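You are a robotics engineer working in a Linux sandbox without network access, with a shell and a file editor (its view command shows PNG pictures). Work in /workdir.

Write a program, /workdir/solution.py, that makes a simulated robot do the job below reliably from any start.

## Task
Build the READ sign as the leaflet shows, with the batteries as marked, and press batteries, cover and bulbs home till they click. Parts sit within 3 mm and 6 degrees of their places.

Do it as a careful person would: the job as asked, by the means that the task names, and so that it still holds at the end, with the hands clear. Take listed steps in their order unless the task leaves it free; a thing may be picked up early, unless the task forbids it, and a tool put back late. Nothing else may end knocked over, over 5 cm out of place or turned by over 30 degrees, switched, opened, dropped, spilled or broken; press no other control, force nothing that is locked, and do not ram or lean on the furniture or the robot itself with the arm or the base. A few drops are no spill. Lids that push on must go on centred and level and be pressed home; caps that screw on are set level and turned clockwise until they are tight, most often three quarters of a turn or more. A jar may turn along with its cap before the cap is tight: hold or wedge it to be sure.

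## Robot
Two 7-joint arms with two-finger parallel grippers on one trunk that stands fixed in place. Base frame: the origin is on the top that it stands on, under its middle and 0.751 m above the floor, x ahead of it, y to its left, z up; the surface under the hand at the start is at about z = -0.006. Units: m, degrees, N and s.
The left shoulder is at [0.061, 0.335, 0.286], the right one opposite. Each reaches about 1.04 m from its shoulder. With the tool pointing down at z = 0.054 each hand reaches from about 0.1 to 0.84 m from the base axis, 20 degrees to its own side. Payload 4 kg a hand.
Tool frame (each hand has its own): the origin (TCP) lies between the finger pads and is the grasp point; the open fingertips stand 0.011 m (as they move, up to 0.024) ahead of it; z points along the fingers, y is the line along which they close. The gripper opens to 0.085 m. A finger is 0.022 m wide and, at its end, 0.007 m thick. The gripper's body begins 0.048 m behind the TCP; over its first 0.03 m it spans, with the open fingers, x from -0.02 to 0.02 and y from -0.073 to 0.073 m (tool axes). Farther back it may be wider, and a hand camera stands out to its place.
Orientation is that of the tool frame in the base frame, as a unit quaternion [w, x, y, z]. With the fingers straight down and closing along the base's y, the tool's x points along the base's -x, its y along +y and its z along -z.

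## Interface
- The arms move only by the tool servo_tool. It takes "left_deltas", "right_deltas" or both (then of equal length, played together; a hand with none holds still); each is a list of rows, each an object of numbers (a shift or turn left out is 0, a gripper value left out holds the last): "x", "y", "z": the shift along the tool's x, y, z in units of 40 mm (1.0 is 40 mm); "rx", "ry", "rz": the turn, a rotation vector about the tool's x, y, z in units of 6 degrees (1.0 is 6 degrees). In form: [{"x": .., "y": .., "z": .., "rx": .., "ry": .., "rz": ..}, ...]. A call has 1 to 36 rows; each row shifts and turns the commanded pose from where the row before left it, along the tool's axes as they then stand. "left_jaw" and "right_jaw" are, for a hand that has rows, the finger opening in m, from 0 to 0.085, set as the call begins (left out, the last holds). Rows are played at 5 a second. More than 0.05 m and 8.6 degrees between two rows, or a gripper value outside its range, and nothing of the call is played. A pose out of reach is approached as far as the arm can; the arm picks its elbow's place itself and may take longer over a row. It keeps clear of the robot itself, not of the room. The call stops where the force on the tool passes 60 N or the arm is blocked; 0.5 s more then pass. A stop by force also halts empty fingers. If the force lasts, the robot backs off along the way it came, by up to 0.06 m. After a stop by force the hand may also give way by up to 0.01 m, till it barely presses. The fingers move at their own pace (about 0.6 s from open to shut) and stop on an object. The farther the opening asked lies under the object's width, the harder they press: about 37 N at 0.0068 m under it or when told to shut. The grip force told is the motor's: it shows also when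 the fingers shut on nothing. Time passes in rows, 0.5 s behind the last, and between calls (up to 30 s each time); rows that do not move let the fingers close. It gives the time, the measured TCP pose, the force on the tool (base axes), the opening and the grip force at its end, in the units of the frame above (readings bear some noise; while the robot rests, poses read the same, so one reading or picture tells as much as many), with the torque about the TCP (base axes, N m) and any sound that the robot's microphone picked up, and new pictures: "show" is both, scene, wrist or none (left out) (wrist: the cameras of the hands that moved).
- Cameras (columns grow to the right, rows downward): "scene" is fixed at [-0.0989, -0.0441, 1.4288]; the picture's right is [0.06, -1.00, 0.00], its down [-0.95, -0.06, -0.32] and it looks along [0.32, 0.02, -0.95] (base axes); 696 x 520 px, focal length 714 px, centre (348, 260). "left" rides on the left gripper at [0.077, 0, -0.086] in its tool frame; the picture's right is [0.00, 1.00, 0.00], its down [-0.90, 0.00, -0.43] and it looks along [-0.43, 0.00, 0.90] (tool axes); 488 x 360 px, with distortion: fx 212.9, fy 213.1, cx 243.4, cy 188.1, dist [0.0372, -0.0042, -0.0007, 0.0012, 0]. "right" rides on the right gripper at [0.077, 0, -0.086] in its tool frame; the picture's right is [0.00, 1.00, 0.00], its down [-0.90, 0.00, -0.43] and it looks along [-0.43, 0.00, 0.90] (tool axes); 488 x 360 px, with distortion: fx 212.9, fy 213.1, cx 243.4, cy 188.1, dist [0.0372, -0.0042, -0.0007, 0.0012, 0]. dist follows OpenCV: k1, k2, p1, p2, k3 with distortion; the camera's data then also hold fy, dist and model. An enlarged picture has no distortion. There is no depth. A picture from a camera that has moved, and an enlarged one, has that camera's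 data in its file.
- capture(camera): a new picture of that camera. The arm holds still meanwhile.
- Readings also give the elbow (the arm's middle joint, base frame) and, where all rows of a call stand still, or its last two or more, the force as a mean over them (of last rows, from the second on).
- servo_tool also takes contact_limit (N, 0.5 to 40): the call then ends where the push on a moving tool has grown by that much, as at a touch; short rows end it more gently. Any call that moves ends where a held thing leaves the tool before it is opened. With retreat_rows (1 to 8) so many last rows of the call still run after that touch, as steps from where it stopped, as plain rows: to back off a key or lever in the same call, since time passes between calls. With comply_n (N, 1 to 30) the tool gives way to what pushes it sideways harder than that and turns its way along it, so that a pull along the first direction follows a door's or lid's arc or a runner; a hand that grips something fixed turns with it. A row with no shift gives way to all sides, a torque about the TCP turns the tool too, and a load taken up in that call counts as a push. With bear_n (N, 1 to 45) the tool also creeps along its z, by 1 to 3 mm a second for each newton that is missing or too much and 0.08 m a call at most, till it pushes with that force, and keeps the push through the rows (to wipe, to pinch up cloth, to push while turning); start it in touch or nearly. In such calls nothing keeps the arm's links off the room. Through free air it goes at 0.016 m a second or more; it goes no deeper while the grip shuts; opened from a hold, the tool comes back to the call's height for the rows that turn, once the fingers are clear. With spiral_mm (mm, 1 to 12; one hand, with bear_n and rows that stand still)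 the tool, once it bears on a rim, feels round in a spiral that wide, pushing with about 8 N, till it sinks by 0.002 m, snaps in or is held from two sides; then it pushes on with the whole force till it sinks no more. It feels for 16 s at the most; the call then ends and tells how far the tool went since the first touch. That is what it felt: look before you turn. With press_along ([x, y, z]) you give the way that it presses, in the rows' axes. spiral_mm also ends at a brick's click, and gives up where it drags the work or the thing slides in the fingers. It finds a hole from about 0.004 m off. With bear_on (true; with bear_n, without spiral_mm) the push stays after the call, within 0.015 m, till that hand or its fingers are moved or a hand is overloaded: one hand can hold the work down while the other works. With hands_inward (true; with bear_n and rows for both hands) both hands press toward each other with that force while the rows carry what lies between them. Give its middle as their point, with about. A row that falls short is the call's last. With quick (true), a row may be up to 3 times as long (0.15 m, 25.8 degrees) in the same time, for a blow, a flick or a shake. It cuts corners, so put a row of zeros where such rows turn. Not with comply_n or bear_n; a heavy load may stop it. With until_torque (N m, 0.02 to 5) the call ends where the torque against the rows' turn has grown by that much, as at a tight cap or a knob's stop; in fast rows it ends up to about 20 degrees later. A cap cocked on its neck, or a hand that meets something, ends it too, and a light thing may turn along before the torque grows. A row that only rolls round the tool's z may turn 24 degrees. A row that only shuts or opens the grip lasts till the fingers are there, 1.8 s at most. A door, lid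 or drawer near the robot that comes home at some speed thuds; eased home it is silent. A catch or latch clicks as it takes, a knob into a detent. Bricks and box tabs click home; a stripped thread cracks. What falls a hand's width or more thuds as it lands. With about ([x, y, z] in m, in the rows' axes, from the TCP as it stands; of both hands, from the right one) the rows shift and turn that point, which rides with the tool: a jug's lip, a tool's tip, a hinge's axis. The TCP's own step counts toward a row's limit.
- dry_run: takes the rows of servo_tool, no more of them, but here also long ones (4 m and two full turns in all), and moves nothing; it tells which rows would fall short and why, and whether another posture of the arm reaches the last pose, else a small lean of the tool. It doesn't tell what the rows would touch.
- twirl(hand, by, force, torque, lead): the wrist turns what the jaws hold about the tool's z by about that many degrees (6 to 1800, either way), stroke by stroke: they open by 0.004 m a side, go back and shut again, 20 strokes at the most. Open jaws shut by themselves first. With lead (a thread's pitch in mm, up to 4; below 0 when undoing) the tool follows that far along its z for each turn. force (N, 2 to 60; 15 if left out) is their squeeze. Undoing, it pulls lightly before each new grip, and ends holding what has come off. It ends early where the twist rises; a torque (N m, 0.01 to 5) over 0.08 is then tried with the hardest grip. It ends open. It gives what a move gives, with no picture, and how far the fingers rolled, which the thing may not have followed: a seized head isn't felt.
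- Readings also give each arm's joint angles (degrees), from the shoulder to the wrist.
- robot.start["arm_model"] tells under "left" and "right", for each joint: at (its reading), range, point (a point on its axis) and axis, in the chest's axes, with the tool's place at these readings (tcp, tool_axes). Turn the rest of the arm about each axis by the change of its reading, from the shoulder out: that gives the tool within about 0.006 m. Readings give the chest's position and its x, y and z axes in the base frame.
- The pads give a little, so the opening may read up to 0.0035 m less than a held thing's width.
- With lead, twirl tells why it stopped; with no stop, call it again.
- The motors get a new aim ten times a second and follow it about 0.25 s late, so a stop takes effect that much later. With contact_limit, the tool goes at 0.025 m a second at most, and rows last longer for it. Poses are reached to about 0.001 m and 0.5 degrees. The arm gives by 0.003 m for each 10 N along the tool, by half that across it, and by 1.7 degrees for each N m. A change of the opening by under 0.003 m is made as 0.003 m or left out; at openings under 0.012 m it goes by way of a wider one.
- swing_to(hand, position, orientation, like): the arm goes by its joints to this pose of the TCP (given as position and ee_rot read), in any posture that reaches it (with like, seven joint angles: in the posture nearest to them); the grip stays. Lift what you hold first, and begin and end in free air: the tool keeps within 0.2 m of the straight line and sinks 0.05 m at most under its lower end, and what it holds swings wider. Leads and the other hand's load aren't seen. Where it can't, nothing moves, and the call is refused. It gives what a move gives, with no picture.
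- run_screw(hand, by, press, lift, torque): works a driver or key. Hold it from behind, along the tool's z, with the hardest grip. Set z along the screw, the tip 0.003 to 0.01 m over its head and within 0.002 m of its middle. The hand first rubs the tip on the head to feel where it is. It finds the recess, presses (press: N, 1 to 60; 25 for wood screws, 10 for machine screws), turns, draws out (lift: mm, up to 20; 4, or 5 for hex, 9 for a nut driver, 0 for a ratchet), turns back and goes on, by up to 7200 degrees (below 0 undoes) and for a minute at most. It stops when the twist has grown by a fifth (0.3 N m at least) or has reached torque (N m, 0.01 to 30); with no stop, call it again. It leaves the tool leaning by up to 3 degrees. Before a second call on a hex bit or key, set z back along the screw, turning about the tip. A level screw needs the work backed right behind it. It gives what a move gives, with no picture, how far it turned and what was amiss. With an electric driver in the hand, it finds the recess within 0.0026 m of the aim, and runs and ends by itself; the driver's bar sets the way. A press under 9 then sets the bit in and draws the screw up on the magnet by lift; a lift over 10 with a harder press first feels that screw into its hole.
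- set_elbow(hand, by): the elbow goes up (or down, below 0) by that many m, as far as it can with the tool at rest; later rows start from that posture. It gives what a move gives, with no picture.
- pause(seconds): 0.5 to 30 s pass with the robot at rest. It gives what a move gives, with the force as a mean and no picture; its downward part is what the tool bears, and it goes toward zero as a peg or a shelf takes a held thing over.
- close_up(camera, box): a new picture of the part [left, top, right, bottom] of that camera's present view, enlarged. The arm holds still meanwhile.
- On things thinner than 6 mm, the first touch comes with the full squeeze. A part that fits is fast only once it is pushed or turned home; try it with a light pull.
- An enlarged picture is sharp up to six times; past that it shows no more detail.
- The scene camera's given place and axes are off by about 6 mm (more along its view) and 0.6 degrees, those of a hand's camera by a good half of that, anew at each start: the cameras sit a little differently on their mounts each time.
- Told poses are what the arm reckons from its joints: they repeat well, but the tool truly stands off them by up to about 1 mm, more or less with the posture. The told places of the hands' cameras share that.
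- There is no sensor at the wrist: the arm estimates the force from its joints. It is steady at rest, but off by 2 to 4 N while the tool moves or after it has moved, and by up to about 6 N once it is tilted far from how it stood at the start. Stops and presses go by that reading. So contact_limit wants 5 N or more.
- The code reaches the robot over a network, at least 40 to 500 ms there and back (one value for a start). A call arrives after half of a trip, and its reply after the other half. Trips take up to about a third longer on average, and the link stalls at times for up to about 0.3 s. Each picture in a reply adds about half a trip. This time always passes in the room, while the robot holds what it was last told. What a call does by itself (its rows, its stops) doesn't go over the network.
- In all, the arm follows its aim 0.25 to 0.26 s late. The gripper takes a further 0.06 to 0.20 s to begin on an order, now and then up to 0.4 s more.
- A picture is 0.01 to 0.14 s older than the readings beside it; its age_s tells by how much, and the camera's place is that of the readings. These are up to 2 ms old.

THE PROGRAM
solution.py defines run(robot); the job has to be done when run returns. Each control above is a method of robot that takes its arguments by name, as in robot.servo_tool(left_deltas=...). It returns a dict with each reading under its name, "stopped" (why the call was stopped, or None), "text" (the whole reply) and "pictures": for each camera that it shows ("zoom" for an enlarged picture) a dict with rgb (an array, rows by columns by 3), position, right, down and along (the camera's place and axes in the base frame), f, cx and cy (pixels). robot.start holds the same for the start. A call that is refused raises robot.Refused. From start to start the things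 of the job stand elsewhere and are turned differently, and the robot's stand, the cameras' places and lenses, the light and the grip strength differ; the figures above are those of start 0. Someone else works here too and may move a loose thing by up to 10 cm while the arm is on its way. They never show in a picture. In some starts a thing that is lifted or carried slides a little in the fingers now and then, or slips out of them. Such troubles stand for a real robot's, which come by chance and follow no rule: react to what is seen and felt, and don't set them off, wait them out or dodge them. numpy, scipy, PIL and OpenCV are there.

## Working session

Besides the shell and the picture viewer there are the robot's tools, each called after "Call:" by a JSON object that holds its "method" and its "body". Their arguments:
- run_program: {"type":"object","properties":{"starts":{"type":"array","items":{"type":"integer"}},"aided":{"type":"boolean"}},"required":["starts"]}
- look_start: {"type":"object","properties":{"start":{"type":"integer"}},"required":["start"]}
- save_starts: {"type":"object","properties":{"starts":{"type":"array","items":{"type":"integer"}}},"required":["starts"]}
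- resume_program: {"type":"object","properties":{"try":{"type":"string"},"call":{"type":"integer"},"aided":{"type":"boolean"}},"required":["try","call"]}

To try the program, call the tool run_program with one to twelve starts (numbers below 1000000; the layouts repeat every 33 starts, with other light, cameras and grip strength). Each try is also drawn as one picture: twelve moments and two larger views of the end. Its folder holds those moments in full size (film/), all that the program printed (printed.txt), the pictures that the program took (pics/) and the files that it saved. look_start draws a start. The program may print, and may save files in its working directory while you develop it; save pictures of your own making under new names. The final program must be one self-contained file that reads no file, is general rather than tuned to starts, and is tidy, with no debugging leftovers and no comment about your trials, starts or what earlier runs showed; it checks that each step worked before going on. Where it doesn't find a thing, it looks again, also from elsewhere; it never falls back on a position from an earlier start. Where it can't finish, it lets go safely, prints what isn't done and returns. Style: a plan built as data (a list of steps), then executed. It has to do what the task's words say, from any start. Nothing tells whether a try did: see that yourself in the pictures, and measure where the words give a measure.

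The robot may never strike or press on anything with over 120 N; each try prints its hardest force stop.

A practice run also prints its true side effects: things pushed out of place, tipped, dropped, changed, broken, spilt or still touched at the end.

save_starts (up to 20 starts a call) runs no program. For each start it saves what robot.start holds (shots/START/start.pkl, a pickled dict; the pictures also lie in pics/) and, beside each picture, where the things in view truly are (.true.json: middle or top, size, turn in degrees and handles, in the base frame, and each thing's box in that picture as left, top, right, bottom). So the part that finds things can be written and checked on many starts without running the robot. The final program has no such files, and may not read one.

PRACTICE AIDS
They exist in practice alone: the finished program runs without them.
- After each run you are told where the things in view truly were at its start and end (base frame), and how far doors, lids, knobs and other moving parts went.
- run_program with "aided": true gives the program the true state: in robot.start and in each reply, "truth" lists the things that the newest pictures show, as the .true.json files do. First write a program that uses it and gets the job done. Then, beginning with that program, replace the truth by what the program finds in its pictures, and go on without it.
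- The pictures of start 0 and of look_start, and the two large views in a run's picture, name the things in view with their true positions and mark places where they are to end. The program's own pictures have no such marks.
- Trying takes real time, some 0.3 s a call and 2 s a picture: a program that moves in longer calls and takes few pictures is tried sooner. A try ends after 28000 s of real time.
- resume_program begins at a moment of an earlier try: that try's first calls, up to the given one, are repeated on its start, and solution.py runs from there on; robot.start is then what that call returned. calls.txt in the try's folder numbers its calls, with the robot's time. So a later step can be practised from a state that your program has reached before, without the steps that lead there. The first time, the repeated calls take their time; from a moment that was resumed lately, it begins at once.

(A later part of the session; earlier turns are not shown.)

Call:
{"method": "run_program", "body": {"starts": [62,66,67,68,69,70,71,72,73,74,75,76], "aided": true}}

```text
start 62: the program ran to its end; ended at 1810 s after 812 calls; force stops 0; side effects: none; picture: runs/026_start62/film.png
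truly, at the start (base frame, m): teal letter middle [0.411, -0.252, 0.049], turned -85.0 degrees; yellow letter middle [0.42, -0.351, 0.049], turned -85.0 degrees; purple letter middle [0.307, -0.261, 0.049], turned -85.0 degrees; pink letter middle [0.315, -0.36, 0.049], turned -85.0 degrees; rechargeable battery middle [0.48, 0.199, 0.009], turned -86.0 degrees; rechargeable battery middle [0.482, -0.002, 0.009], turned -150.0 degrees; battery cover middle [0.486, -0.111, 0.012], turned -65.0 degrees; pink bulb middle [0.354, 0.38, 0.012], turned -174.0 degrees; pink bulb middle [0.253, 0.261, 0.024], turned -85.0 degrees; yellow bulb middle [0.189, 0.344, 0.012], turned -107.0 degrees; yellow bulb middle [0.38, 0.242, 0.012], turned -179.0 degrees; teal bulb middle [0.16, 0.283, 0.005], turned 156.0 degrees; teal bulb middle [0.409, 0.373, 0.012], turned 179.0 degrees; purple bulb middle [0.37, 0.283, 0.012], turned -101.0 degrees; purple bulb middle [0.427, 0.253, 0.012], turned 115.0 degrees; blotter pad middle [0.702, -0.242, 0.141], turned 5.0 degrees
truly, at the end (base frame, m): teal letter middle [0.31, -0.055, 0.065], turned -85.0 degrees; yellow letter middle [0.303, 0.025, 0.065], turned -85.0 degrees; purple letter middle [0.316, -0.135, 0.065], turned -85.0 degrees; pink letter middle [0.296, 0.105, 0.065], turned -85.0 degrees; rechargeable battery middle [0.359, -0.043, 0.037], turned -85.0 degrees; rechargeable battery middle [0.353, 0.021, 0.037], turned -85.0 degrees; battery cover middle [0.356, -0.011, 0.04], turned 95.0 degrees; pink bulb middle [0.246, 0.08, 0.037], turned -146.0 degrees; pink bulb middle [0.243, 0.12, 0.037], turned 140.0 degrees; yellow bulb middle [0.253, 0.001, 0.037], turned 142.0 degrees; yellow bulb middle [0.249,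 0.04, 0.037], turned -175.0 degrees; teal bulb middle [0.256, -0.039, 0.037], turned -146.0 degrees; teal bulb middle [0.259, -0.079, 0.037], turned -177.0 degrees; purple bulb middle [0.266, -0.159, 0.037], turned 169.0 degrees; purple bulb middle [0.263, -0.119, 0.037], turned 171.0 degrees; purple t-shirt middle [0.271, 0.548, 0.038], its own corners (two of the hem, then the upper outer ends) [[0.287, 0.455, -0.002], [0.251, 0.557, -0.004], [0.406, 0.479, 0.007], [0.218, 0.475, -0.004]], the middle of its top edge [0.294, 0.661, -0.001], 12% lying open
The sign is built.
real 2995 s, cpu 446 s, 0 setbacks

start 66: the program ran to its end; ended at 1901 s after 829 calls; force stops 1, the hardest at 63 N; side effects: none; picture: runs/026_start66/film.png
truly, at the start (base frame, m): teal letter middle [0.369, -0.275, 0.046], turned -90.0 degrees; yellow letter middle [0.368, -0.375, 0.046], turned -90.0 degrees; purple letter middle [0.264, -0.275, 0.046], turned -90.0 degrees; pink letter middle [0.263, -0.375, 0.046], turned -90.0 degrees; rechargeable battery middle [0.462, -0.22, 0.005], turned -10.0 degrees; rechargeable battery middle [0.327, -0.238, 0.005], turned 66.0 degrees; battery cover middle [0.446, -0.141, 0.009], turned 37.0 degrees; pink bulb middle [0.467, 0.237, 0.009], turned -66.0 degrees; pink bulb middle [0.213, 0.192, 0.009], turned -3.0 degrees; yellow bulb middle [0.201, 0.246, 0.009], turned -139.0 degrees; yellow bulb middle [0.328, 0.201, 0.021], turned -90.0 degrees; teal bulb middle [0.451, 0.32, 0.009], turned -8.0 degrees; teal bulb middle [0.387, 0.342, 0.009], turned 174.0 degrees; purple bulb middle [0.381, 0.267, 0.009], turned -17.0 degrees; purple bulb middle [0.2, 0.381, 0.008], turned -112.0 degrees; wing nut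 middle [0.554, 0.008, 0.133], turned -90.0 degrees
truly, at the end (base frame, m): teal letter middle [0.285, -0.07, 0.062], turned -90.0 degrees; yellow letter middle [0.286, 0.011, 0.062], turned -91.0 degrees; purple letter middle [0.285, -0.149, 0.062], turned -91.0 degrees; pink letter middle [0.287, 0.091, 0.062], turned -91.0 degrees; rechargeable battery middle [0.336, 0.002, 0.033], turned -91.0 degrees; battery cover middle [0.336, -0.03, 0.037], turned -91.0 degrees; pink bulb middle [0.234, 0.071, 0.034], turned -136.0 degrees; pink bulb middle [0.235, 0.111, 0.034], turned -152.0 degrees; yellow bulb middle [0.234, -0.009, 0.034], turned 135.0 degrees; yellow bulb middle [0.234, 0.031, 0.034], turned -14.0 degrees; teal bulb middle [0.234, -0.049, 0.034], turned 119.0 degrees; teal bulb middle [0.233, -0.089, 0.034], turned 179.0 degrees; purple bulb middle [0.233, -0.129, 0.034], turned 118.0 degrees; purple bulb middle [0.233, -0.169, 0.034], turned 157.0 degrees; purple t-shirt middle [0.302, 0.534, 0.035], its own corners (two of the hem, then the upper outer ends) [[0.31, 0.44, -0.006], [0.283, 0.545, -0.007], [0.431, 0.453, 0.003], [0.242, 0.466, -0.008]], the middle of its top edge [0.335, 0.644, -0.005], 12% lying open
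The sign is built.
real 3015 s, cpu 361 s, 0 setbacks

start 67: the program ran to its end; ended at 3059 s after 1166 calls; force stops 0; side effects: none; picture: runs/026_start67/film.png
truly, at the start (base frame, m): teal letter middle [0.372, -0.238, 0.049], turned -86.0 degrees; yellow letter middle [0.379, -0.337, 0.049], turned -86.0 degrees; purple letter middle [0.267, -0.245, 0.049], turned -86.0 degrees; pink letter middle [0.275, -0.345, 0.049], turned -86.0 degrees; rechargeable battery middle [0.384, 0.018, 0.009], turned 8.0 degrees; rechargeable battery middle [0.451, 0.051, 0.009], turned 12.0 degrees; battery cover middle [0.384, -0.105, 0.012], turned -87.0 degrees; pink bulb middle [0.405, 0.277, 0.012], turned 70.0 degrees; pink bulb middle [0.356, 0.413, 0.012], turned 158.0 degrees; yellow bulb middle [0.341, 0.342, 0.012], turned -77.0 degrees; yellow bulb middle [0.095, 0.119, 0.004], turned -41.0 degrees; teal bulb middle [0.164, 0.258, 0.012], turned 42.0 degrees; teal bulb middle [0.399, 0.322, 0.012], turned -62.0 degrees; purple bulb middle [0.288, 0.282, 0.024], turned -86.0 degrees; purple bulb middle [0.338, 0.297, 0.012], turned -146.0 degrees; wing nut middle [0.533, 0.06, 0.136], turned -86.0 degrees
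truly, at the end (base frame, m): teal letter middle [0.272, -0.037, 0.065], turned -85.0 degrees; yellow letter middle [0.265, 0.043, 0.065], turned -86.0 degrees; purple letter middle [0.278, -0.116, 0.065], turned -85.0 degrees; pink letter middle [0.259, 0.123, 0.065], turned -85.0 degrees; rechargeable battery middle [0.316, 0.039, 0.037], turned -86.0 degrees; rechargeable battery middle [0.321, -0.025, 0.037], turned -85.0 degrees; battery cover middle [0.318, 0.007, 0.04], turned 95.0 degrees; pink bulb middle [0.205, 0.139, 0.037], turned -130.0 degrees; pink bulb middle [0.208, 0.099, 0.037], turned -131.0 degrees; yellow bulb middle [0.215, 0.019, 0.037], turned 124.0 degrees; yellow bulb middle [0.212, 0.059, 0.037], turned 49.0 degrees; teal bulb middle [0.218, -0.021, 0.037], turned -126.0 degrees; teal bulb middle [0.221, -0.061, 0.037], turned -176.0 degrees; purple bulb middle [0.224, -0.101, 0.037], turned 108.0 degrees; purple bulb middle [0.228, -0.141, 0.037], turned 124.0 degrees; purple t-shirt middle [0.24, 0.564, 0.038], its own corners (two of the hem, then the upper outer ends) [[0.255, 0.471, -0.002], [0.22, 0.573, -0.004], [0.374, 0.493, 0.006], [0.185, 0.491, -0.005]], the middle of its top edge [0.264, 0.676, -0.001], 12% lying open
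Not done: letter A
real 4396 s, cpu 801 s, 18 setbacks | #304 letter E: the right arm stopped on its way: stopped (right hand | #305 letter E: the letter E slipped out of the fingers | #912 letter A: the letter A or something near it has moved | #928 letter A: the letter A or something near it has moved | #944 letter A: the letter A or something near it has moved

start 68: the program ran to its end; ended at 2279 s after 951 calls; force stops 0; side effects: none; picture: runs/026_start68/film.png
truly, at the start (base frame, m): teal letter middle [0.356, -0.284, 0.054], turned -92.0 degrees; yellow letter middle [0.352, -0.384, 0.054], turned -92.0 degrees; purple letter middle [0.251, -0.279, 0.054], turned -92.0 degrees; pink letter middle [0.247, -0.379, 0.054], turned -92.0 degrees; rechargeable battery middle [0.407, -0.149, 0.014], turned 176.0 degrees; rechargeable battery middle [0.466, -0.233, 0.014], turned -72.0 degrees; battery cover middle [0.459, -0.065, 0.017], turned -107.0 degrees; pink bulb middle [0.173, 0.171, 0.009], turned 152.0 degrees; pink bulb middle [0.262, 0.245, 0.029], turned -92.0 degrees; yellow bulb middle [0.168, 0.215, 0.009], turned -152.0 degrees; yellow bulb middle [0.206, 0.357, 0.016], turned 122.0 degrees; teal bulb middle [0.336, 0.338, 0.029], turned -92.0 degrees; purple bulb middle [0.395, 0.334, 0.017], turned -106.0 degrees; purple bulb middle [0.373, 0.211, 0.016], turned -80.0 degrees; leaflet middle [0.662, 0.015, 0.352], turned -100.0 degrees; wing nut middle [0.55, -0.006, 0.141], turned -92.0 degrees
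truly, at the end (base frame, m): teal letter middle [0.279, -0.075, 0.07], turned -92.0 degrees; yellow letter middle [0.281, 0.004, 0.07], turned -92.0 degrees; purple letter middle [0.276, -0.156, 0.07], turned -92.0 degrees; pink letter middle [0.285, 0.085, 0.07], turned -92.0 degrees; rechargeable battery middle [0.331, -0.005, 0.042], turned -92.0 degrees; rechargeable battery middle [0.329, -0.069, 0.042], turned -92.0 degrees; battery cover middle [0.33, -0.037, 0.045], turned -92.0 degrees; pink bulb middle [0.233, 0.106, 0.042], turned -153.0 degrees; pink bulb middle [0.232, 0.066, 0.042], turned 123.0 degrees; yellow bulb middle [0.23, 0.026, 0.042], turned 54.0 degrees; yellow bulb middle [0.229, -0.014, 0.042], turned -168.0 degrees; teal bulb middle [0.228, -0.054, 0.042], turned 56.0 degrees; teal bulb middle [0.226, -0.094, 0.042], turned -108.0 degrees; purple bulb middle [0.223, -0.174, 0.042], turned 177.0 degrees; purple bulb middle [0.225, -0.134, 0.042], turned -161.0 degrees; purple t-shirt middle [0.316, 0.527, 0.043], its own corners (two of the hem, then the upper outer ends) [[0.32, 0.433, 0.003], [0.297, 0.539, 0.001], [0.441, 0.442, 0.011], [0.253, 0.461, 0.0]], the middle of its top edge [0.352, 0.636, 0.004], 12% lying open
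The sign is built.
real 3220 s, cpu 464 s, 4 setbacks | #173 cover: the cover is no longer where it was | #421 letter D: the letter D or something near it has moved | #447 letter D: the letter D or something near it has moved | #473 letter D: the letter D or something near it has moved

start 69: the program ran to its end; ended at 2316 s after 964 calls; force stops 0; side effects: none; picture: runs/026_start69/film.png
truly, at the start (base frame, m): teal letter middle [0.354, -0.273, 0.054], turned -89.0 degrees; yellow letter middle [0.355, -0.373, 0.054], turned -89.0 degrees; purple letter middle [0.249, -0.274, 0.054], turned -89.0 degrees; pink letter middle [0.25, -0.374, 0.054], turned -89.0 degrees; rechargeable battery middle [0.425, 0.081, 0.013], turned -124.0 degrees; rechargeable battery middle [0.362, 0.087, 0.013], turned -84.0 degrees; battery cover middle [0.417, -0.229, 0.017], turned 109.0 degrees; pink bulb middle [0.422, 0.244, 0.017], turned -131.0 degrees; pink bulb middle [0.366, 0.325, 0.017], turned 17.0 degrees; yellow bulb middle [0.178, 0.312, 0.017], turned -100.0 degrees; yellow bulb middle [0.354, 0.218, 0.017], turned 148.0 degrees; teal bulb middle [0.179, 0.279, 0.016], turned 123.0 degrees; teal bulb middle [0.423, 0.206, 0.017], turned 117.0 degrees; purple bulb middle [0.285, 0.397, 0.016], turned 43.0 degrees; purple bulb middle [0.222, 0.388, 0.017], turned -175.0 degrees; wing nut middle [0.533, 0.014, 0.141], turned -89.0 degrees
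truly, at the end (base frame, m): teal letter middle [0.267, -0.069, 0.07], turned -89.0 degrees; yellow letter middle [0.265, 0.011, 0.07], turned -89.0 degrees; purple letter middle [0.267, -0.149, 0.07], turned -89.0 degrees; pink letter middle [0.264, 0.091, 0.07], turned -89.0 degrees; rechargeable battery middle [0.316, -0.061, 0.042], turned -89.0 degrees; rechargeable battery middle [0.315, 0.003, 0.042], turned -90.0 degrees; battery cover middle [0.316, -0.029, 0.045], turned -89.0 degrees; pink bulb middle [0.212, 0.11, 0.042], turned -166.0 degrees; pink bulb middle [0.212, 0.07, 0.042], turned -151.0 degrees; yellow bulb middle [0.214, -0.01, 0.042], turned 124.0 degrees; yellow bulb middle [0.213, 0.03, 0.042], turned -150.0 degrees; teal bulb middle [0.214, -0.05, 0.042], turned -165.0 degrees; teal bulb middle [0.215, -0.09, 0.042], turned 180.0 degrees; purple bulb middle [0.216, -0.17, 0.042], turned 107.0 degrees; purple bulb middle [0.215, -0.13, 0.042], turned -180.0 degrees; purple t-shirt middle [0.272, 0.535, 0.043], its own corners (two of the hem, then the upper outer ends) [[0.281, 0.441, 0.003], [0.252, 0.545, 0.001], [0.401, 0.456, 0.011], [0.213, 0.466, 0.0]], the middle of its top edge [0.302, 0.646, 0.003], 12% lying open
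The sign is built.
real 3810 s, cpu 532 s, 1 setbacks | #626 yellow bulb: it does not go into its seat the way that it is he

start 70: the program ran to its end; ended at 2114 s after 878 calls; force stops 0; side effects: none; picture: runs/026_start70/film.png
truly, at the start (base frame, m): teal letter middle [0.37, -0.352, 0.054], turned -86.0 degrees; yellow letter middle [0.376, -0.452, 0.054], turned -86.0 degrees; purple letter middle [0.265, -0.359, 0.054], turned -86.0 degrees; pink letter middle [0.271, -0.458, 0.054], turned -86.0 degrees; rechargeable battery middle [0.458, -0.1, 0.013], turned 109.0 degrees; rechargeable battery middle [0.419, 0.038, 0.014], turned -153.0 degrees; battery cover middle [0.458, -0.205, 0.017], turned -41.0 degrees; pink bulb middle [0.421, 0.157, 0.017], turned 73.0 degrees; pink bulb middle [0.108, 0.138, 0.009], turned -22.0 degrees; yellow bulb middle [0.38, 0.274, 0.017], turned -140.0 degrees; yellow bulb middle [0.165, 0.249, 0.016], turned 30.0 degrees; teal bulb middle [0.399, 0.21, 0.017], turned 160.0 degrees; teal bulb middle [0.13, 0.275, 0.009], turned -175.0 degrees; purple bulb middle [0.331, 0.295, 0.017], turned 117.0 degrees; purple bulb middle [0.351, 0.13, 0.017], turned -123.0 degrees; blotter pad middle [0.666, -0.434, 0.145], turned 4.0 degrees
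truly, at the end (base frame, m): teal letter middle [0.272, -0.153, 0.07], turned -87.0 degrees; yellow letter middle [0.267, -0.073, 0.07], turned -87.0 degrees; purple letter middle [0.276, -0.232, 0.07], turned -87.0 degrees; pink letter middle [0.263, 0.007, 0.07], turned -87.0 degrees; rechargeable battery middle [0.317, -0.078, 0.041], turned -87.0 degrees; rechargeable battery middle [0.321, -0.142, 0.042], turned -86.0 degrees; battery cover middle [0.319, -0.11, 0.045], turned 93.0 degrees; pink bulb middle [0.211, -0.016, 0.042], turned -177.0 degrees; pink bulb middle [0.209, 0.024, 0.042], turned 68.0 degrees; yellow bulb middle [0.216, -0.096, 0.042], turned -177.0 degrees; yellow bulb middle [0.214, -0.056, 0.042], turned -142.0 degrees; teal bulb middle [0.219, -0.136, 0.042], turned -160.0 degrees; teal bulb middle [0.221, -0.176, 0.042], turned -23.0 degrees; purple bulb middle [0.226, -0.256, 0.042], turned -102.0 degrees; purple bulb middle [0.223, -0.216, 0.042], turned 110.0 degrees; purple t-shirt middle [0.247, 0.451, 0.043], its own corners (two of the hem, then the upper outer ends) [[0.261, 0.357, 0.003], [0.227, 0.46, 0.001], [0.38, 0.378, 0.011], [0.191, 0.378, 0.0]], the middle of its top edge [0.272, 0.563, 0.003], 12% lying open
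The sign is built.
real 2896 s, cpu 346 s, 1 setbacks | #851 letter A: the letter A or something near it has moved

start 71: the program ran to its end; ended at 2187 s after 893 calls; force stops 1, the hardest at 62 N; side effects: none; picture: runs/026_start71/film.png
truly, at the start (base frame, m): teal letter middle [0.399, -0.278, 0.054], turned -89.0 degrees; yellow letter middle [0.401, -0.378, 0.054], turned -89.0 degrees; purple letter middle [0.294, -0.281, 0.054], turned -89.0 degrees; pink letter middle [0.296, -0.381, 0.054], turned -89.0 degrees; rechargeable battery middle [0.516, 0.116, 0.012], turned 1.0 degrees; rechargeable battery middle [0.492, 0.021, 0.014], turned 166.0 degrees; battery cover middle [0.473, -0.087, 0.017], turned -78.0 degrees; pink bulb middle [0.449, 0.298, 0.017], turned -41.0 degrees; pink bulb middle [0.27, 0.243, 0.029], turned -89.0 degrees; yellow bulb middle [0.386, 0.297, 0.017], turned -133.0 degrees; yellow bulb middle [0.186, 0.097, 0.009], turned 147.0 degrees; teal bulb middle [0.213, 0.326, 0.017], turned 41.0 degrees; teal bulb middle [0.338, 0.341, 0.029], turned -89.0 degrees; purple bulb middle [0.419, 0.214, 0.017], turned -114.0 degrees; purple bulb middle [0.355, 0.393, 0.016], turned -161.0 degrees; wing nut middle [0.576, -0.068, 0.141], turned -89.0 degrees
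truly, at the end (base frame, m): teal letter middle [0.306, -0.072, 0.07], turned -89.0 degrees; yellow letter middle [0.305, 0.007, 0.07], turned -89.0 degrees; purple letter middle [0.307, -0.153, 0.07], turned -89.0 degrees; pink letter middle [0.304, 0.087, 0.07], turned -89.0 degrees; rechargeable battery middle [0.356, -0.064, 0.042], turned -90.0 degrees; rechargeable battery middle [0.355, 0.0, 0.042], turned -90.0 degrees; battery cover middle [0.355, -0.032, 0.045], turned 91.0 degrees; pink bulb middle [0.252, 0.067, 0.042], turned -135.0 degrees; pink bulb middle [0.252, 0.107, 0.042], turned 126.0 degrees; yellow bulb middle [0.253, -0.013, 0.042], turned 180.0 degrees; yellow bulb middle [0.253, 0.027, 0.042], turned -60.0 degrees; teal bulb middle [0.253, -0.053, 0.042], turned -180.0 degrees; teal bulb middle [0.254, -0.093, 0.042], turned -162.0 degrees; purple bulb middle [0.254, -0.133, 0.042], turned 120.0 degrees; purple bulb middle [0.255, -0.173, 0.042], turned -136.0 degrees; purple t-shirt middle [0.305, 0.529, 0.043], its own corners (two of the hem, then the upper outer ends) [[0.316, 0.435, 0.003], [0.286, 0.539, 0.001], [0.436, 0.452, 0.011], [0.247, 0.459, 0.001]], the middle of its top edge [0.334, 0.64, 0.004], 12% lying open
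The sign is built.
real 3192 s, cpu 471 s, 2 setbacks | #82 battery: the battery or something near it has moved | #619 teal bulb: something near the teal bulb has moved

start 72: the program ran to its end; ended at 497 s after 289 calls; force stops 0; side effects: none; picture: runs/026_start72/film.png
truly, at the start (base frame, m): teal letter middle [0.352, -0.201, 0.046], turned -90.0 degrees; yellow letter middle [0.353, -0.301, 0.046], turned -90.0 degrees; purple letter middle [0.247, -0.202, 0.046], turned -90.0 degrees; pink letter middle [0.248, -0.302, 0.046], turned -90.0 degrees; rechargeable battery middle [0.441, 0.164, 0.006], turned -6.0 degrees; rechargeable battery middle [0.427, 0.022, 0.006], turned -12.0 degrees; battery cover middle [0.467, -0.126, 0.009], turned 88.0 degrees; pink bulb middle [0.409, 0.339, 0.009], turned -106.0 degrees; pink bulb middle [0.145, 0.447, 0.001], turned -149.0 degrees; yellow bulb middle [0.233, 0.418, 0.021], turned -90.0 degrees; yellow bulb middle [0.272, 0.461, 0.009], turned 142.0 degrees; teal bulb middle [0.414, 0.4, 0.009], turned -46.0 degrees; teal bulb middle [0.391, 0.306, 0.009], turned 7.0 degrees; purple bulb middle [0.356, 0.408, 0.009], turned -72.0 degrees; purple bulb middle [0.136, 0.396, 0.001], turned 109.0 degrees; wing nut middle [0.534, 0.005, 0.133], turned -90.0 degrees
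truly, at the end (base frame, m): teal letter middle [0.352, -0.201, 0.046], turned -90.0 degrees; yellow letter middle [0.353, -0.301, 0.046], turned -90.0 degrees; purple letter middle [0.247, -0.202, 0.046], turned -90.0 degrees; pink letter middle [0.248, -0.302, 0.046], turned -90.0 degrees; rechargeable battery middle [0.316, 0.012, 0.034], turned -89.0 degrees; rechargeable battery middle [0.315, 0.076, 0.034], turned -90.0 degrees; battery cover middle [0.241, 0.12, 0.037], turned 140.0 degrees; pink bulb middle [0.409, 0.339, 0.009], turned -106.0 degrees; pink bulb middle [0.145, 0.447, 0.001], turned -149.0 degrees; yellow bulb middle [0.233, 0.418, 0.021], turned -90.0 degrees; yellow bulb middle [0.272, 0.461, 0.009], turned 142.0 degrees; teal bulb middle [0.414, 0.4, 0.009], turned -46.0 degrees; teal bulb middle [0.391, 0.306, 0.009], turned 7.0 degrees; purple bulb middle [0.356, 0.408, 0.009], turned -72.0 degrees; purple bulb middle [0.136, 0.396, 0.001], turned 109.0 degrees; purple t-shirt middle [0.274, 0.607, 0.035], its own corners (two of the hem, then the upper outer ends) [[0.282, 0.513, -0.005], [0.254, 0.618, -0.007], [0.403, 0.528, 0.003], [0.214, 0.538, -0.008]], the middle of its top edge [0.305, 0.718, -0.004], 12% lying open
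Not done: cover, letter R, letter E, letter A, letter D, pink bulb, pink bulb, yellow bulb, yellow bulb, teal bulb, teal bulb, purple bulb, purple bulb
real 949 s, cpu 129 s, 16 setbacks | #179 cover: no clear way for the right arm | #180 cover: no clear way for the right arm | #181 cover: no clear way for the right arm | #182 cover: no clear way for the right arm | #183 cover: no clear way for the right arm

start 73: the program ran to its end; ended at 2060 s after 922 calls; force stops 0; side effects: none; picture: runs/026_start73/film.png
truly, at the start (base frame, m): teal letter middle [0.319, -0.282, 0.047], turned -94.0 degrees; yellow letter middle [0.312, -0.381, 0.047], turned -94.0 degrees; purple letter middle [0.214, -0.275, 0.047], turned -94.0 degrees; pink letter middle [0.207, -0.375, 0.047], turned -94.0 degrees; rechargeable battery middle [0.454, 0.139, 0.007], turned -113.0 degrees; rechargeable battery middle [0.427, -0.022, 0.007], turned 86.0 degrees; battery cover middle [0.427, -0.128, 0.01], turned 25.0 degrees; yellow bulb middle [0.389, 0.263, 0.01], turned -105.0 degrees; yellow bulb middle [0.305, 0.196, 0.022], turned -94.0 degrees; teal bulb middle [0.42, 0.341, 0.01], turned -8.0 degrees; purple bulb middle [0.295, 0.382, 0.01], turned 166.0 degrees; purple bulb middle [0.381, 0.229, 0.01], turned 50.0 degrees; wing nut middle [0.52, -0.009, 0.134], turned -94.0 degrees; poppy card middle [0.635, 0.119, 0.138], turned -4.0 degrees; wing nut middle [0.515, -0.089, 0.134], turned -94.0 degrees; leaflet middle [0.649, -0.035, 0.345], turned -102.0 degrees
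truly, at the end (base frame, m): teal letter middle [0.247, -0.072, 0.063], turned -94.0 degrees; yellow letter middle [0.252, 0.008, 0.063], turned -94.0 degrees; purple letter middle [0.241, -0.151, 0.063], turned -94.0 degrees; pink letter middle [0.257, 0.088, 0.063], turned -94.0 degrees; rechargeable battery middle [0.297, -0.067, 0.035], turned -93.0 degrees; rechargeable battery middle [0.301, -0.003, 0.035], turned -94.0 degrees; battery cover middle [0.299, -0.035, 0.038], turned 86.0 degrees; pink bulb middle [0.204, 0.072, 0.035], turned -138.0 degrees; pink bulb middle [0.206, 0.112, 0.035], turned -168.0 degrees; yellow bulb middle [0.198, -0.008, 0.035], turned -154.0 degrees; yellow bulb middle [0.201, 0.032, 0.035], turned 163.0 degrees; teal bulb middle [0.196, -0.048, 0.035], turned -45.0 degrees; teal bulb middle [0.193, -0.088, 0.035], turned 100.0 degrees; purple bulb middle [0.188, -0.168, 0.035], turned 170.0 degrees; purple bulb middle [0.19, -0.128, 0.035], turned 175.0 degrees; purple t-shirt middle [0.299, 0.53, 0.036], its own corners (two of the hem, then the upper outer ends) [[0.301, 0.436, -0.004], [0.28, 0.542, -0.006], [0.422, 0.441, 0.004], [0.235, 0.466, -0.007]], the middle of its top edge [0.338, 0.638, -0.003], 12% lying open
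The sign is built.
real 3368 s, cpu 484 s, 0 setbacks

start 74: the program ran to its end; ended at 2061 s after 909 calls; force stops 0; side effects: none; picture: runs/026_start74/film.png
truly, at the start (base frame, m): teal letter middle [0.352, -0.237, 0.049], turned -90.0 degrees; yellow letter middle [0.351, -0.337, 0.049], turned -90.0 degrees; purple letter middle [0.247, -0.236, 0.049], turned -90.0 degrees; pink letter middle [0.246, -0.336, 0.049], turned -90.0 degrees; rechargeable battery middle [0.486, 0.212, 0.002], turned -82.0 degrees; rechargeable battery middle [0.445, -0.116, 0.009], turned 83.0 degrees; battery cover middle [0.408, -0.078, 0.012], turned -90.0 degrees; pink bulb middle [0.377, 0.234, 0.012], turned 147.0 degrees; yellow bulb middle [0.168, 0.333, 0.01], turned 154.0 degrees; yellow bulb middle [0.422, 0.352, 0.012], turned -57.0 degrees; teal bulb middle [0.159, 0.358, 0.005], turned -147.0 degrees; teal bulb middle [0.408, 0.296, 0.012], turned -69.0 degrees; purple bulb middle [0.363, 0.423, 0.012], turned -159.0 degrees; purple bulb middle [0.255, 0.427, 0.012], turned -165.0 degrees; wing nut middle [0.536, -0.033, 0.136], turned -90.0 degrees; wing nut middle [0.537, 0.047, 0.136], turned -90.0 degrees
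truly, at the end (base frame, m): teal letter middle [0.268, -0.031, 0.065], turned -90.0 degrees; purple letter middle [0.267, -0.111, 0.065], turned -90.0 degrees; rechargeable battery middle [0.319, 0.04, 0.037], turned -91.0 degrees; rechargeable battery middle [0.318, -0.024, 0.037], turned -90.0 degrees; battery cover middle [0.318, 0.008, 0.04], turned -90.0 degrees; pink bulb middle [0.217, 0.109, 0.037], turned 149.0 degrees; yellow bulb middle [0.217, 0.069, 0.037], turned -136.0 degrees; yellow bulb middle [0.217, 0.029, 0.037], turned -151.0 degrees; teal bulb middle [0.216, -0.051, 0.037], turned -156.0 degrees; teal bulb middle [0.216, -0.011, 0.037], turned -165.0 degrees; purple bulb middle [0.216, -0.131, 0.037], turned 176.0 degrees; purple bulb middle [0.216, -0.091, 0.037], turned 179.0 degrees; purple t-shirt middle [0.285, 0.572, 0.038], its own corners (two of the hem, then the upper outer ends) [[0.292, 0.478, -0.002], [0.266, 0.583, -0.004], [0.413, 0.491, 0.006], [0.224, 0.504, -0.004]], the middle of its top edge [0.317, 0.682, -0.001], 12% lying open
The sign is built.
real 3122 s, cpu 384 s, 3 setbacks | #194 battery: the left arm stopped on its way: stopped (left hand):  | #195 battery: the battery slipped out of the fingers | #504 pink bulb: the pink bulb or something near it has moved

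start 75: the program ran to its end; ended at 2106 s after 927 calls; force stops 0; side effects: none; picture: runs/026_start75/film.png
truly, at the start (base frame, m): teal letter middle [0.393, -0.248, 0.049], turned -92.0 degrees; yellow letter middle [0.39, -0.348, 0.049], turned -92.0 degrees; purple letter middle [0.288, -0.245, 0.049], turned -92.0 degrees; pink letter middle [0.285, -0.345, 0.049], turned -92.0 degrees; rechargeable battery middle [0.419, 0.038, 0.009], turned 91.0 degrees; rechargeable battery middle [0.51, 0.128, 0.009], turned 9.0 degrees; battery cover middle [0.499, -0.177, 0.012], turned -91.0 degrees; pink bulb middle [0.244, 0.425, 0.011], turned 51.0 degrees; pink bulb middle [0.494, 0.305, 0.012], turned -6.0 degrees; yellow bulb middle [0.169, 0.347, 0.005], turned 54.0 degrees; yellow bulb middle [0.455, 0.265, 0.012], turned 80.0 degrees; teal bulb middle [0.291, 0.231, 0.024], turned -92.0 degrees; teal bulb middle [0.406, 0.258, 0.012], turned 80.0 degrees; purple bulb middle [0.401, 0.415, 0.012], turned -23.0 degrees; purple bulb middle [0.218, 0.222, 0.007], turned -124.0 degrees; wing nut middle [0.583, 0.032, 0.136], turned -92.0 degrees
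truly, at the end (base frame, m): teal letter middle [0.312, -0.04, 0.065], turned -92.0 degrees; yellow letter middle [0.315, 0.04, 0.065], turned -92.0 degrees; purple letter middle [0.31, -0.12, 0.065], turned -92.0 degrees; pink letter middle [0.317, 0.12, 0.065], turned -92.0 degrees; rechargeable battery middle [0.365, 0.03, 0.037], turned -92.0 degrees; rechargeable battery middle [0.363, -0.034, 0.038], turned -92.0 degrees; battery cover middle [0.364, -0.002, 0.04], turned 88.0 degrees; pink bulb middle [0.265, 0.102, 0.037], turned -167.0 degrees; pink bulb middle [0.266, 0.142, 0.037], turned -153.0 degrees; yellow bulb middle [0.263, 0.022, 0.037], turned -133.0 degrees; yellow bulb middle [0.264, 0.062, 0.037], turned -137.0 degrees; teal bulb middle [0.261, -0.018, 0.037], turned -168.0 degrees; teal bulb middle [0.26, -0.058, 0.037], turned -167.0 degrees; purple bulb middle [0.258, -0.138, 0.037], turned -126.0 degrees; purple bulb middle [0.259, -0.098, 0.037], turned 118.0 degrees; purple t-shirt middle [0.343, 0.563, 0.038], its own corners (two of the hem, then the upper outer ends) [[0.348, 0.469, -0.002], [0.324, 0.574, -0.004], [0.469, 0.479, 0.007], [0.281, 0.496, -0.004]], the middle of its top edge [0.378, 0.672, -0.001], 12% lying open
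The sign is built.
real 3290 s, cpu 545 s, 1 setbacks | #388 letter D: the letter D or something near it has moved

start 76: the program ran to its end; ended at 3260 s after 1171 calls; force stops 0; side effects: none; picture: runs/026_start76/film.png
truly, at the start (base frame, m): teal letter middle [0.39, -0.344, 0.052], turned -90.0 degrees; yellow letter middle [0.389, -0.444, 0.052], turned -90.0 degrees; purple letter middle [0.285, -0.344, 0.052], turned -90.0 degrees; pink letter middle [0.284, -0.444, 0.052], turned -90.0 degrees; rechargeable battery middle [0.398, 0.099, 0.012], turned 168.0 degrees; rechargeable battery middle [0.412, -0.054, 0.012], turned 86.0 degrees; battery cover middle [0.474, -0.269, 0.015], turned 51.0 degrees; pink bulb middle [0.401, 0.194, 0.015], turned 45.0 degrees; pink bulb middle [0.408, 0.318, 0.015], turned -61.0 degrees; yellow bulb middle [0.423, 0.247, 0.015], turned 106.0 degrees; yellow bulb middle [0.188, 0.28, 0.008], turned 90.0 degrees; teal bulb middle [0.277, 0.132, 0.027], turned -90.0 degrees; teal bulb middle [0.458, 0.184, 0.015], turned -17.0 degrees; purple bulb middle [0.233, 0.191, 0.015], turned -66.0 degrees; purple bulb middle [0.227, 0.12, 0.015], turned -103.0 degrees; wing nut middle [0.574, -0.06, 0.139], turned -90.0 degrees
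truly, at the end (base frame, m): teal letter middle [0.306, -0.14, 0.068], turned -91.0 degrees; yellow letter middle [0.306, -0.06, 0.068], turned -90.0 degrees; purple letter middle [0.306, -0.219, 0.068], turned -90.0 degrees; pink letter middle [0.307, 0.02, 0.068], turned -90.0 degrees; rechargeable battery middle [0.356, -0.131, 0.04], turned -90.0 degrees; rechargeable battery middle [0.356, -0.067, 0.04], turned -90.0 degrees; battery cover middle [0.356, -0.099, 0.043], turned 90.0 degrees; pink bulb middle [0.255, 0.041, 0.04], turned 170.0 degrees; pink bulb middle [0.255, 0.001, 0.04], turned -167.0 degrees; yellow bulb middle [0.254, -0.079, 0.04], turned 178.0 degrees; yellow bulb middle [0.254, -0.039, 0.04], turned -166.0 degrees; teal bulb middle [0.254, -0.119, 0.04], turned -87.0 degrees; teal bulb middle [0.254, -0.159, 0.04], turned 120.0 degrees; purple bulb middle [0.253, -0.239, 0.04], turned -106.0 degrees; purple bulb middle [0.253, -0.199, 0.04], turned 151.0 degrees; purple t-shirt middle [0.321, 0.465, 0.041], its own corners (two of the hem, then the upper outer ends) [[0.329, 0.371, 0.001], [0.302, 0.476, -0.001], [0.45, 0.384, 0.009], [0.261, 0.397, -0.001]], the middle of its top edge [0.354, 0.575, 0.002], 12% lying open
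The sign is built.
real 4162 s, cpu 679 s, 19 setbacks | #91 battery: the fingers missed it | #103 battery: the battery or something near it has moved | #525 pink bulb: it does not go into its seat the way that it is held | #694 teal bulb: cannot make out the teal bulb in the fingers | #911 letter A: the letter A or something near it has moved
```

```bash
cd /workdir; dev/lg 72 | sed -n '/work_on seat2/,$p' | head -70; dev/lg 72 | tail -20
```

```text
work_on seat2
 inspect <cover [ 465. -125.7 8.3] z[178 100]>
 #153 swing l t341 [282. 423.7 246.9] [-17 -4 16 123 -8 63 40] off4 w19.6 
 #154 swing l t343 [269.6 559.9 300.2] [-46 1 2 106 0 72 78] off1 w19.6 
 #155 swing r t348 [ 371.5 -224.7 172.9] [ 39 23 -1 111 26 63 -2] off0 w85.1 
 #156 swing r t350 [ 405.7 -113.9 130.3] [ 54 35 -1 105 38 59 -16] off1 w85.1 
 #159 swing r t352 [ 407. -113. 131.1] [ 41 30 -2 104 20 53 -20] off0 w85.1 
 #160 swing r t355 [ 410.5 -111. 132.6] [ 26 18 -1 130 -30 10 -61] off1 w85.1 
 #163 swing r t358 [ 400.1 -124.2 198.1] [ 34 15 0 111 5 46 -37] off0 w85.1 
 track_sign S18 . -> False 0s
 measure S19 <cover [ 467.7 -126.6 7.8] z[5 1]> . -> True 10s
 review S20 . -> None 0s
 move S21 <cover [ 467.7 -126.6 7.8] z[5 1]> . . -> <right lean 50/50 w29+30 tip[ -0. -15.9 -0.5] c26.2> 1s
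 pick <right lean 50/50 w29+30 tip[ -0. -15.9 -0.5] c26.2>
 #166 servo r t371 [ 399.7 -124.6 197.7] F[-0.2, -1.5, -0.3] w59.2 {'right_jaw': 0.0586} 
 #167 swing r t375 [241.9 124.1 151.4] [ 11 39 -53 124 40 0 -8] off5 w59.2 
 #168 swing r t379 [ 392.8 -196. 144.9] [-58 43 -55 139 103 -15 -28] off3 w59.2 
 #169 swing r t381 [ 447.8 -196. 69.4] [-56 68 -60 130 101 4 -17] off2 w59.2 
 review S22 . -> None 0s
 #172 servo r t384 [ 462.4 -159.7 38.2] F[-2.7, 0.1, 2.0] w59.2 
 #173 servo r t386 [ 462.5 -160.1 22.9] F[-2.3, -1.7, 2.0] w59.2 
 #174 servo r t388 [ 462.7 -160.4 23.7] F[-2.7, 0.5, 4.7] w28.8 {'right_jaw': 0.0} 
 #175 servo r t389 [ 462.4 -160.6 38.2] F[-3.2, -0.1, -1.2] w28.8 
 #176 servo r t392 [ 447.7 -195.5 70. ] F[0.0, 1.9, 0.0] w28.8 
 insert <right lean 50/50 w29+30 tip[ -0. -15.9 -0.5] c26.2>
 goal_for S23 <right lean 50/50 w29+30 tip[ -0. -15.9 -0.5] c26.2> . . 0.0024 -> . 0s
 #177 servo r t394 [ 438.3 -220.7 91.8] F[-1.5, -0.8, -0.1] w28.8 
 #178 swing r t401 [ 296. -146.6 172.1] [-41 34 -46 130 144 -43 11] off0 w28.8 
 REFUSED swing_to right it found no way there; nothing moved
 #179 swing r t403 [261.4 84.4 277.8] [-12 48 -55 116 122 -45 -15] off1 w28.8 
 REFUSED swing_to right it found no way there; nothing moved
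 REFUSED swing_to right it found no way there; nothing moved
 REFUSED swing_to right it found no way there; nothing moved
 REFUSED swing_to right it found no way there; nothing moved
 go failed S24
PRINT Setback with the cover: no clear way for the right arm
 #180 servo r t405 [261.3 84.4 277.8] F[-0.4, -2.0, -0.6] w28.8 
goal_for S25 <right lean 50/50 w29+30 tip[ -0. -15.9 -0.5] c26.2> . . -> . 0s
lay_down <right lean 50/50 w29+30 tip[ -0. -15.9 -0.5] c26.2>
 REFUSED swing_to right it found no way there; nothing moved
 REFUSED swing_to right it found no way there; nothing moved
 REFUSED swing_to right it found no way there; nothing moved
 REFUSED swing_to right it found no way there; nothing moved
 REFUSED swing_to right it found no way there; nothing moved
 go failed S26
PRINT Setback with the cover: no clear way for the right arm
 #181 servo r t409 [261.3 84.4 277.8] F[-0.4, -2.0, -0.5] w28.8 
goal_for S27 <right lean 50/50 w29+30 tip[ -0. -15.9 -0.5] c26.2> . . -> . 0s
lay_down <right lean 50/50 w29+30 tip[ -0. -15.9 -0.5] c26.2>
 REFUSED swing_to right it found no way there; nothing moved
 REFUSED swing_to right it found no way there; nothing moved
 REFUSED swing_to right it found no way there; nothing moved
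 REFUSED swing_to right it found no way there; nothing moved
 REFUSED swing_to right it found no way there; nothing moved
 go failed S28
PRINT Setback with the cover: no clear way for the right arm
 #182 servo r t412 [261.3 84.4 277.8] F[-0.4, -2.0, -0.5] w28.8 
goal_for S29 <right lean 50/50 w29+30 tip[ -0. -15.9 -0.5] c26.2> . . -> . 0s
lay_down <right lean 50/50 w29+30 tip[ -0. -15.9 -0.5] c26.2>
 REFUSED swing_to right it found no way there; nothing moved
 REFUSED swing_to right it found no way there; nothing moved
 REFUSED swing_to right it found no way there; nothing moved
 REFUSED swing_to right it found no way there; nothing moved
 REFUSED swing_to right it found no way there; nothing moved
 go failed S30
PRINT Setback with the cover: no clear way for the right arm
 #183 servo r t416 [261.3 84.4 277.8] F[-0.4, -2.0, -0.5] w28.8 
goal_for S31 <right lean 50/50 w29+30 tip[ -0. -15.9 -0.5] c26.2> . . -> . 0s
lay_down <right lean 50/50 w29+30 tip[ -0. -15.9 -0.5] c26.2>
 REFUSED swing_to right it found no way there; nothing moved
 lay_down <right lean 50/50 w29+30 tip[ -0. -15.9 -0.5] c26.2>
 REFUSED swing_to right it found no way there; nothing moved
 REFUSED swing_to right it found no way there; nothing moved
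 REFUSED swing_to right it found no way there; nothing moved
 REFUSED swing_to right it found no way there; nothing moved
 REFUSED swing_to right it found no way there; nothing moved
 go failed S56
 lower <right lean 50/50 w29+30 tip[ -0. -15.9 -0.5] c26.2>
 #196 servo r t469 [262.4 84. 70.3] F[-1.4, -0.4, 0.7] w28.8 TOUCH
 #197 servo r t470 [262.3 84.1 70.4] F[-2.0, -1.3, -0.4] w28.8 
 lower -> 0.0539 0s
 let_go <right lean 50/50 w29+30 tip[ -0. -15.9 -0.5] c26.2>
 #198 servo r t471 [262.4 84.1 70.4] F[-2.4, -0.6, 0.6] w33.7 {'right_jaw': 0.034} 
 #199 servo r t474 [291.3 33.6 86.4] F[-4.3, -0.7, -0.6] w33.7 
 #200 swing r t483 [ 294.4 -101.7 151.2] [-35 46 -45 129 140 -38 13] off0 w33.7 
 #201 swing r t484 [ 296.2 -147.7 172.4] [-41 33 -45 131 143 -43 13] off1 w33.7 
 #202 swing r t489 [ 359. -251.2 279.1] [-44 -20 -21 140 123 -47 4] off2 w33.7 
 #203 swing r t495 [ 352.2 -353.6 310.5] [-16 -21 -33 132 30 43 50] off0 w33.7 
 #204 swing r t497 [ 270.2 -560.4 299.5] [-46 1 1 106 0 72 77] off1 w33.7 
PRINT Not done: cover, letter R, letter E, letter A, letter D, pink bulb, pink bulb, yellow bulb, yellow bulb, teal bulb, teal bulb, purple bulb, purple bulb
```

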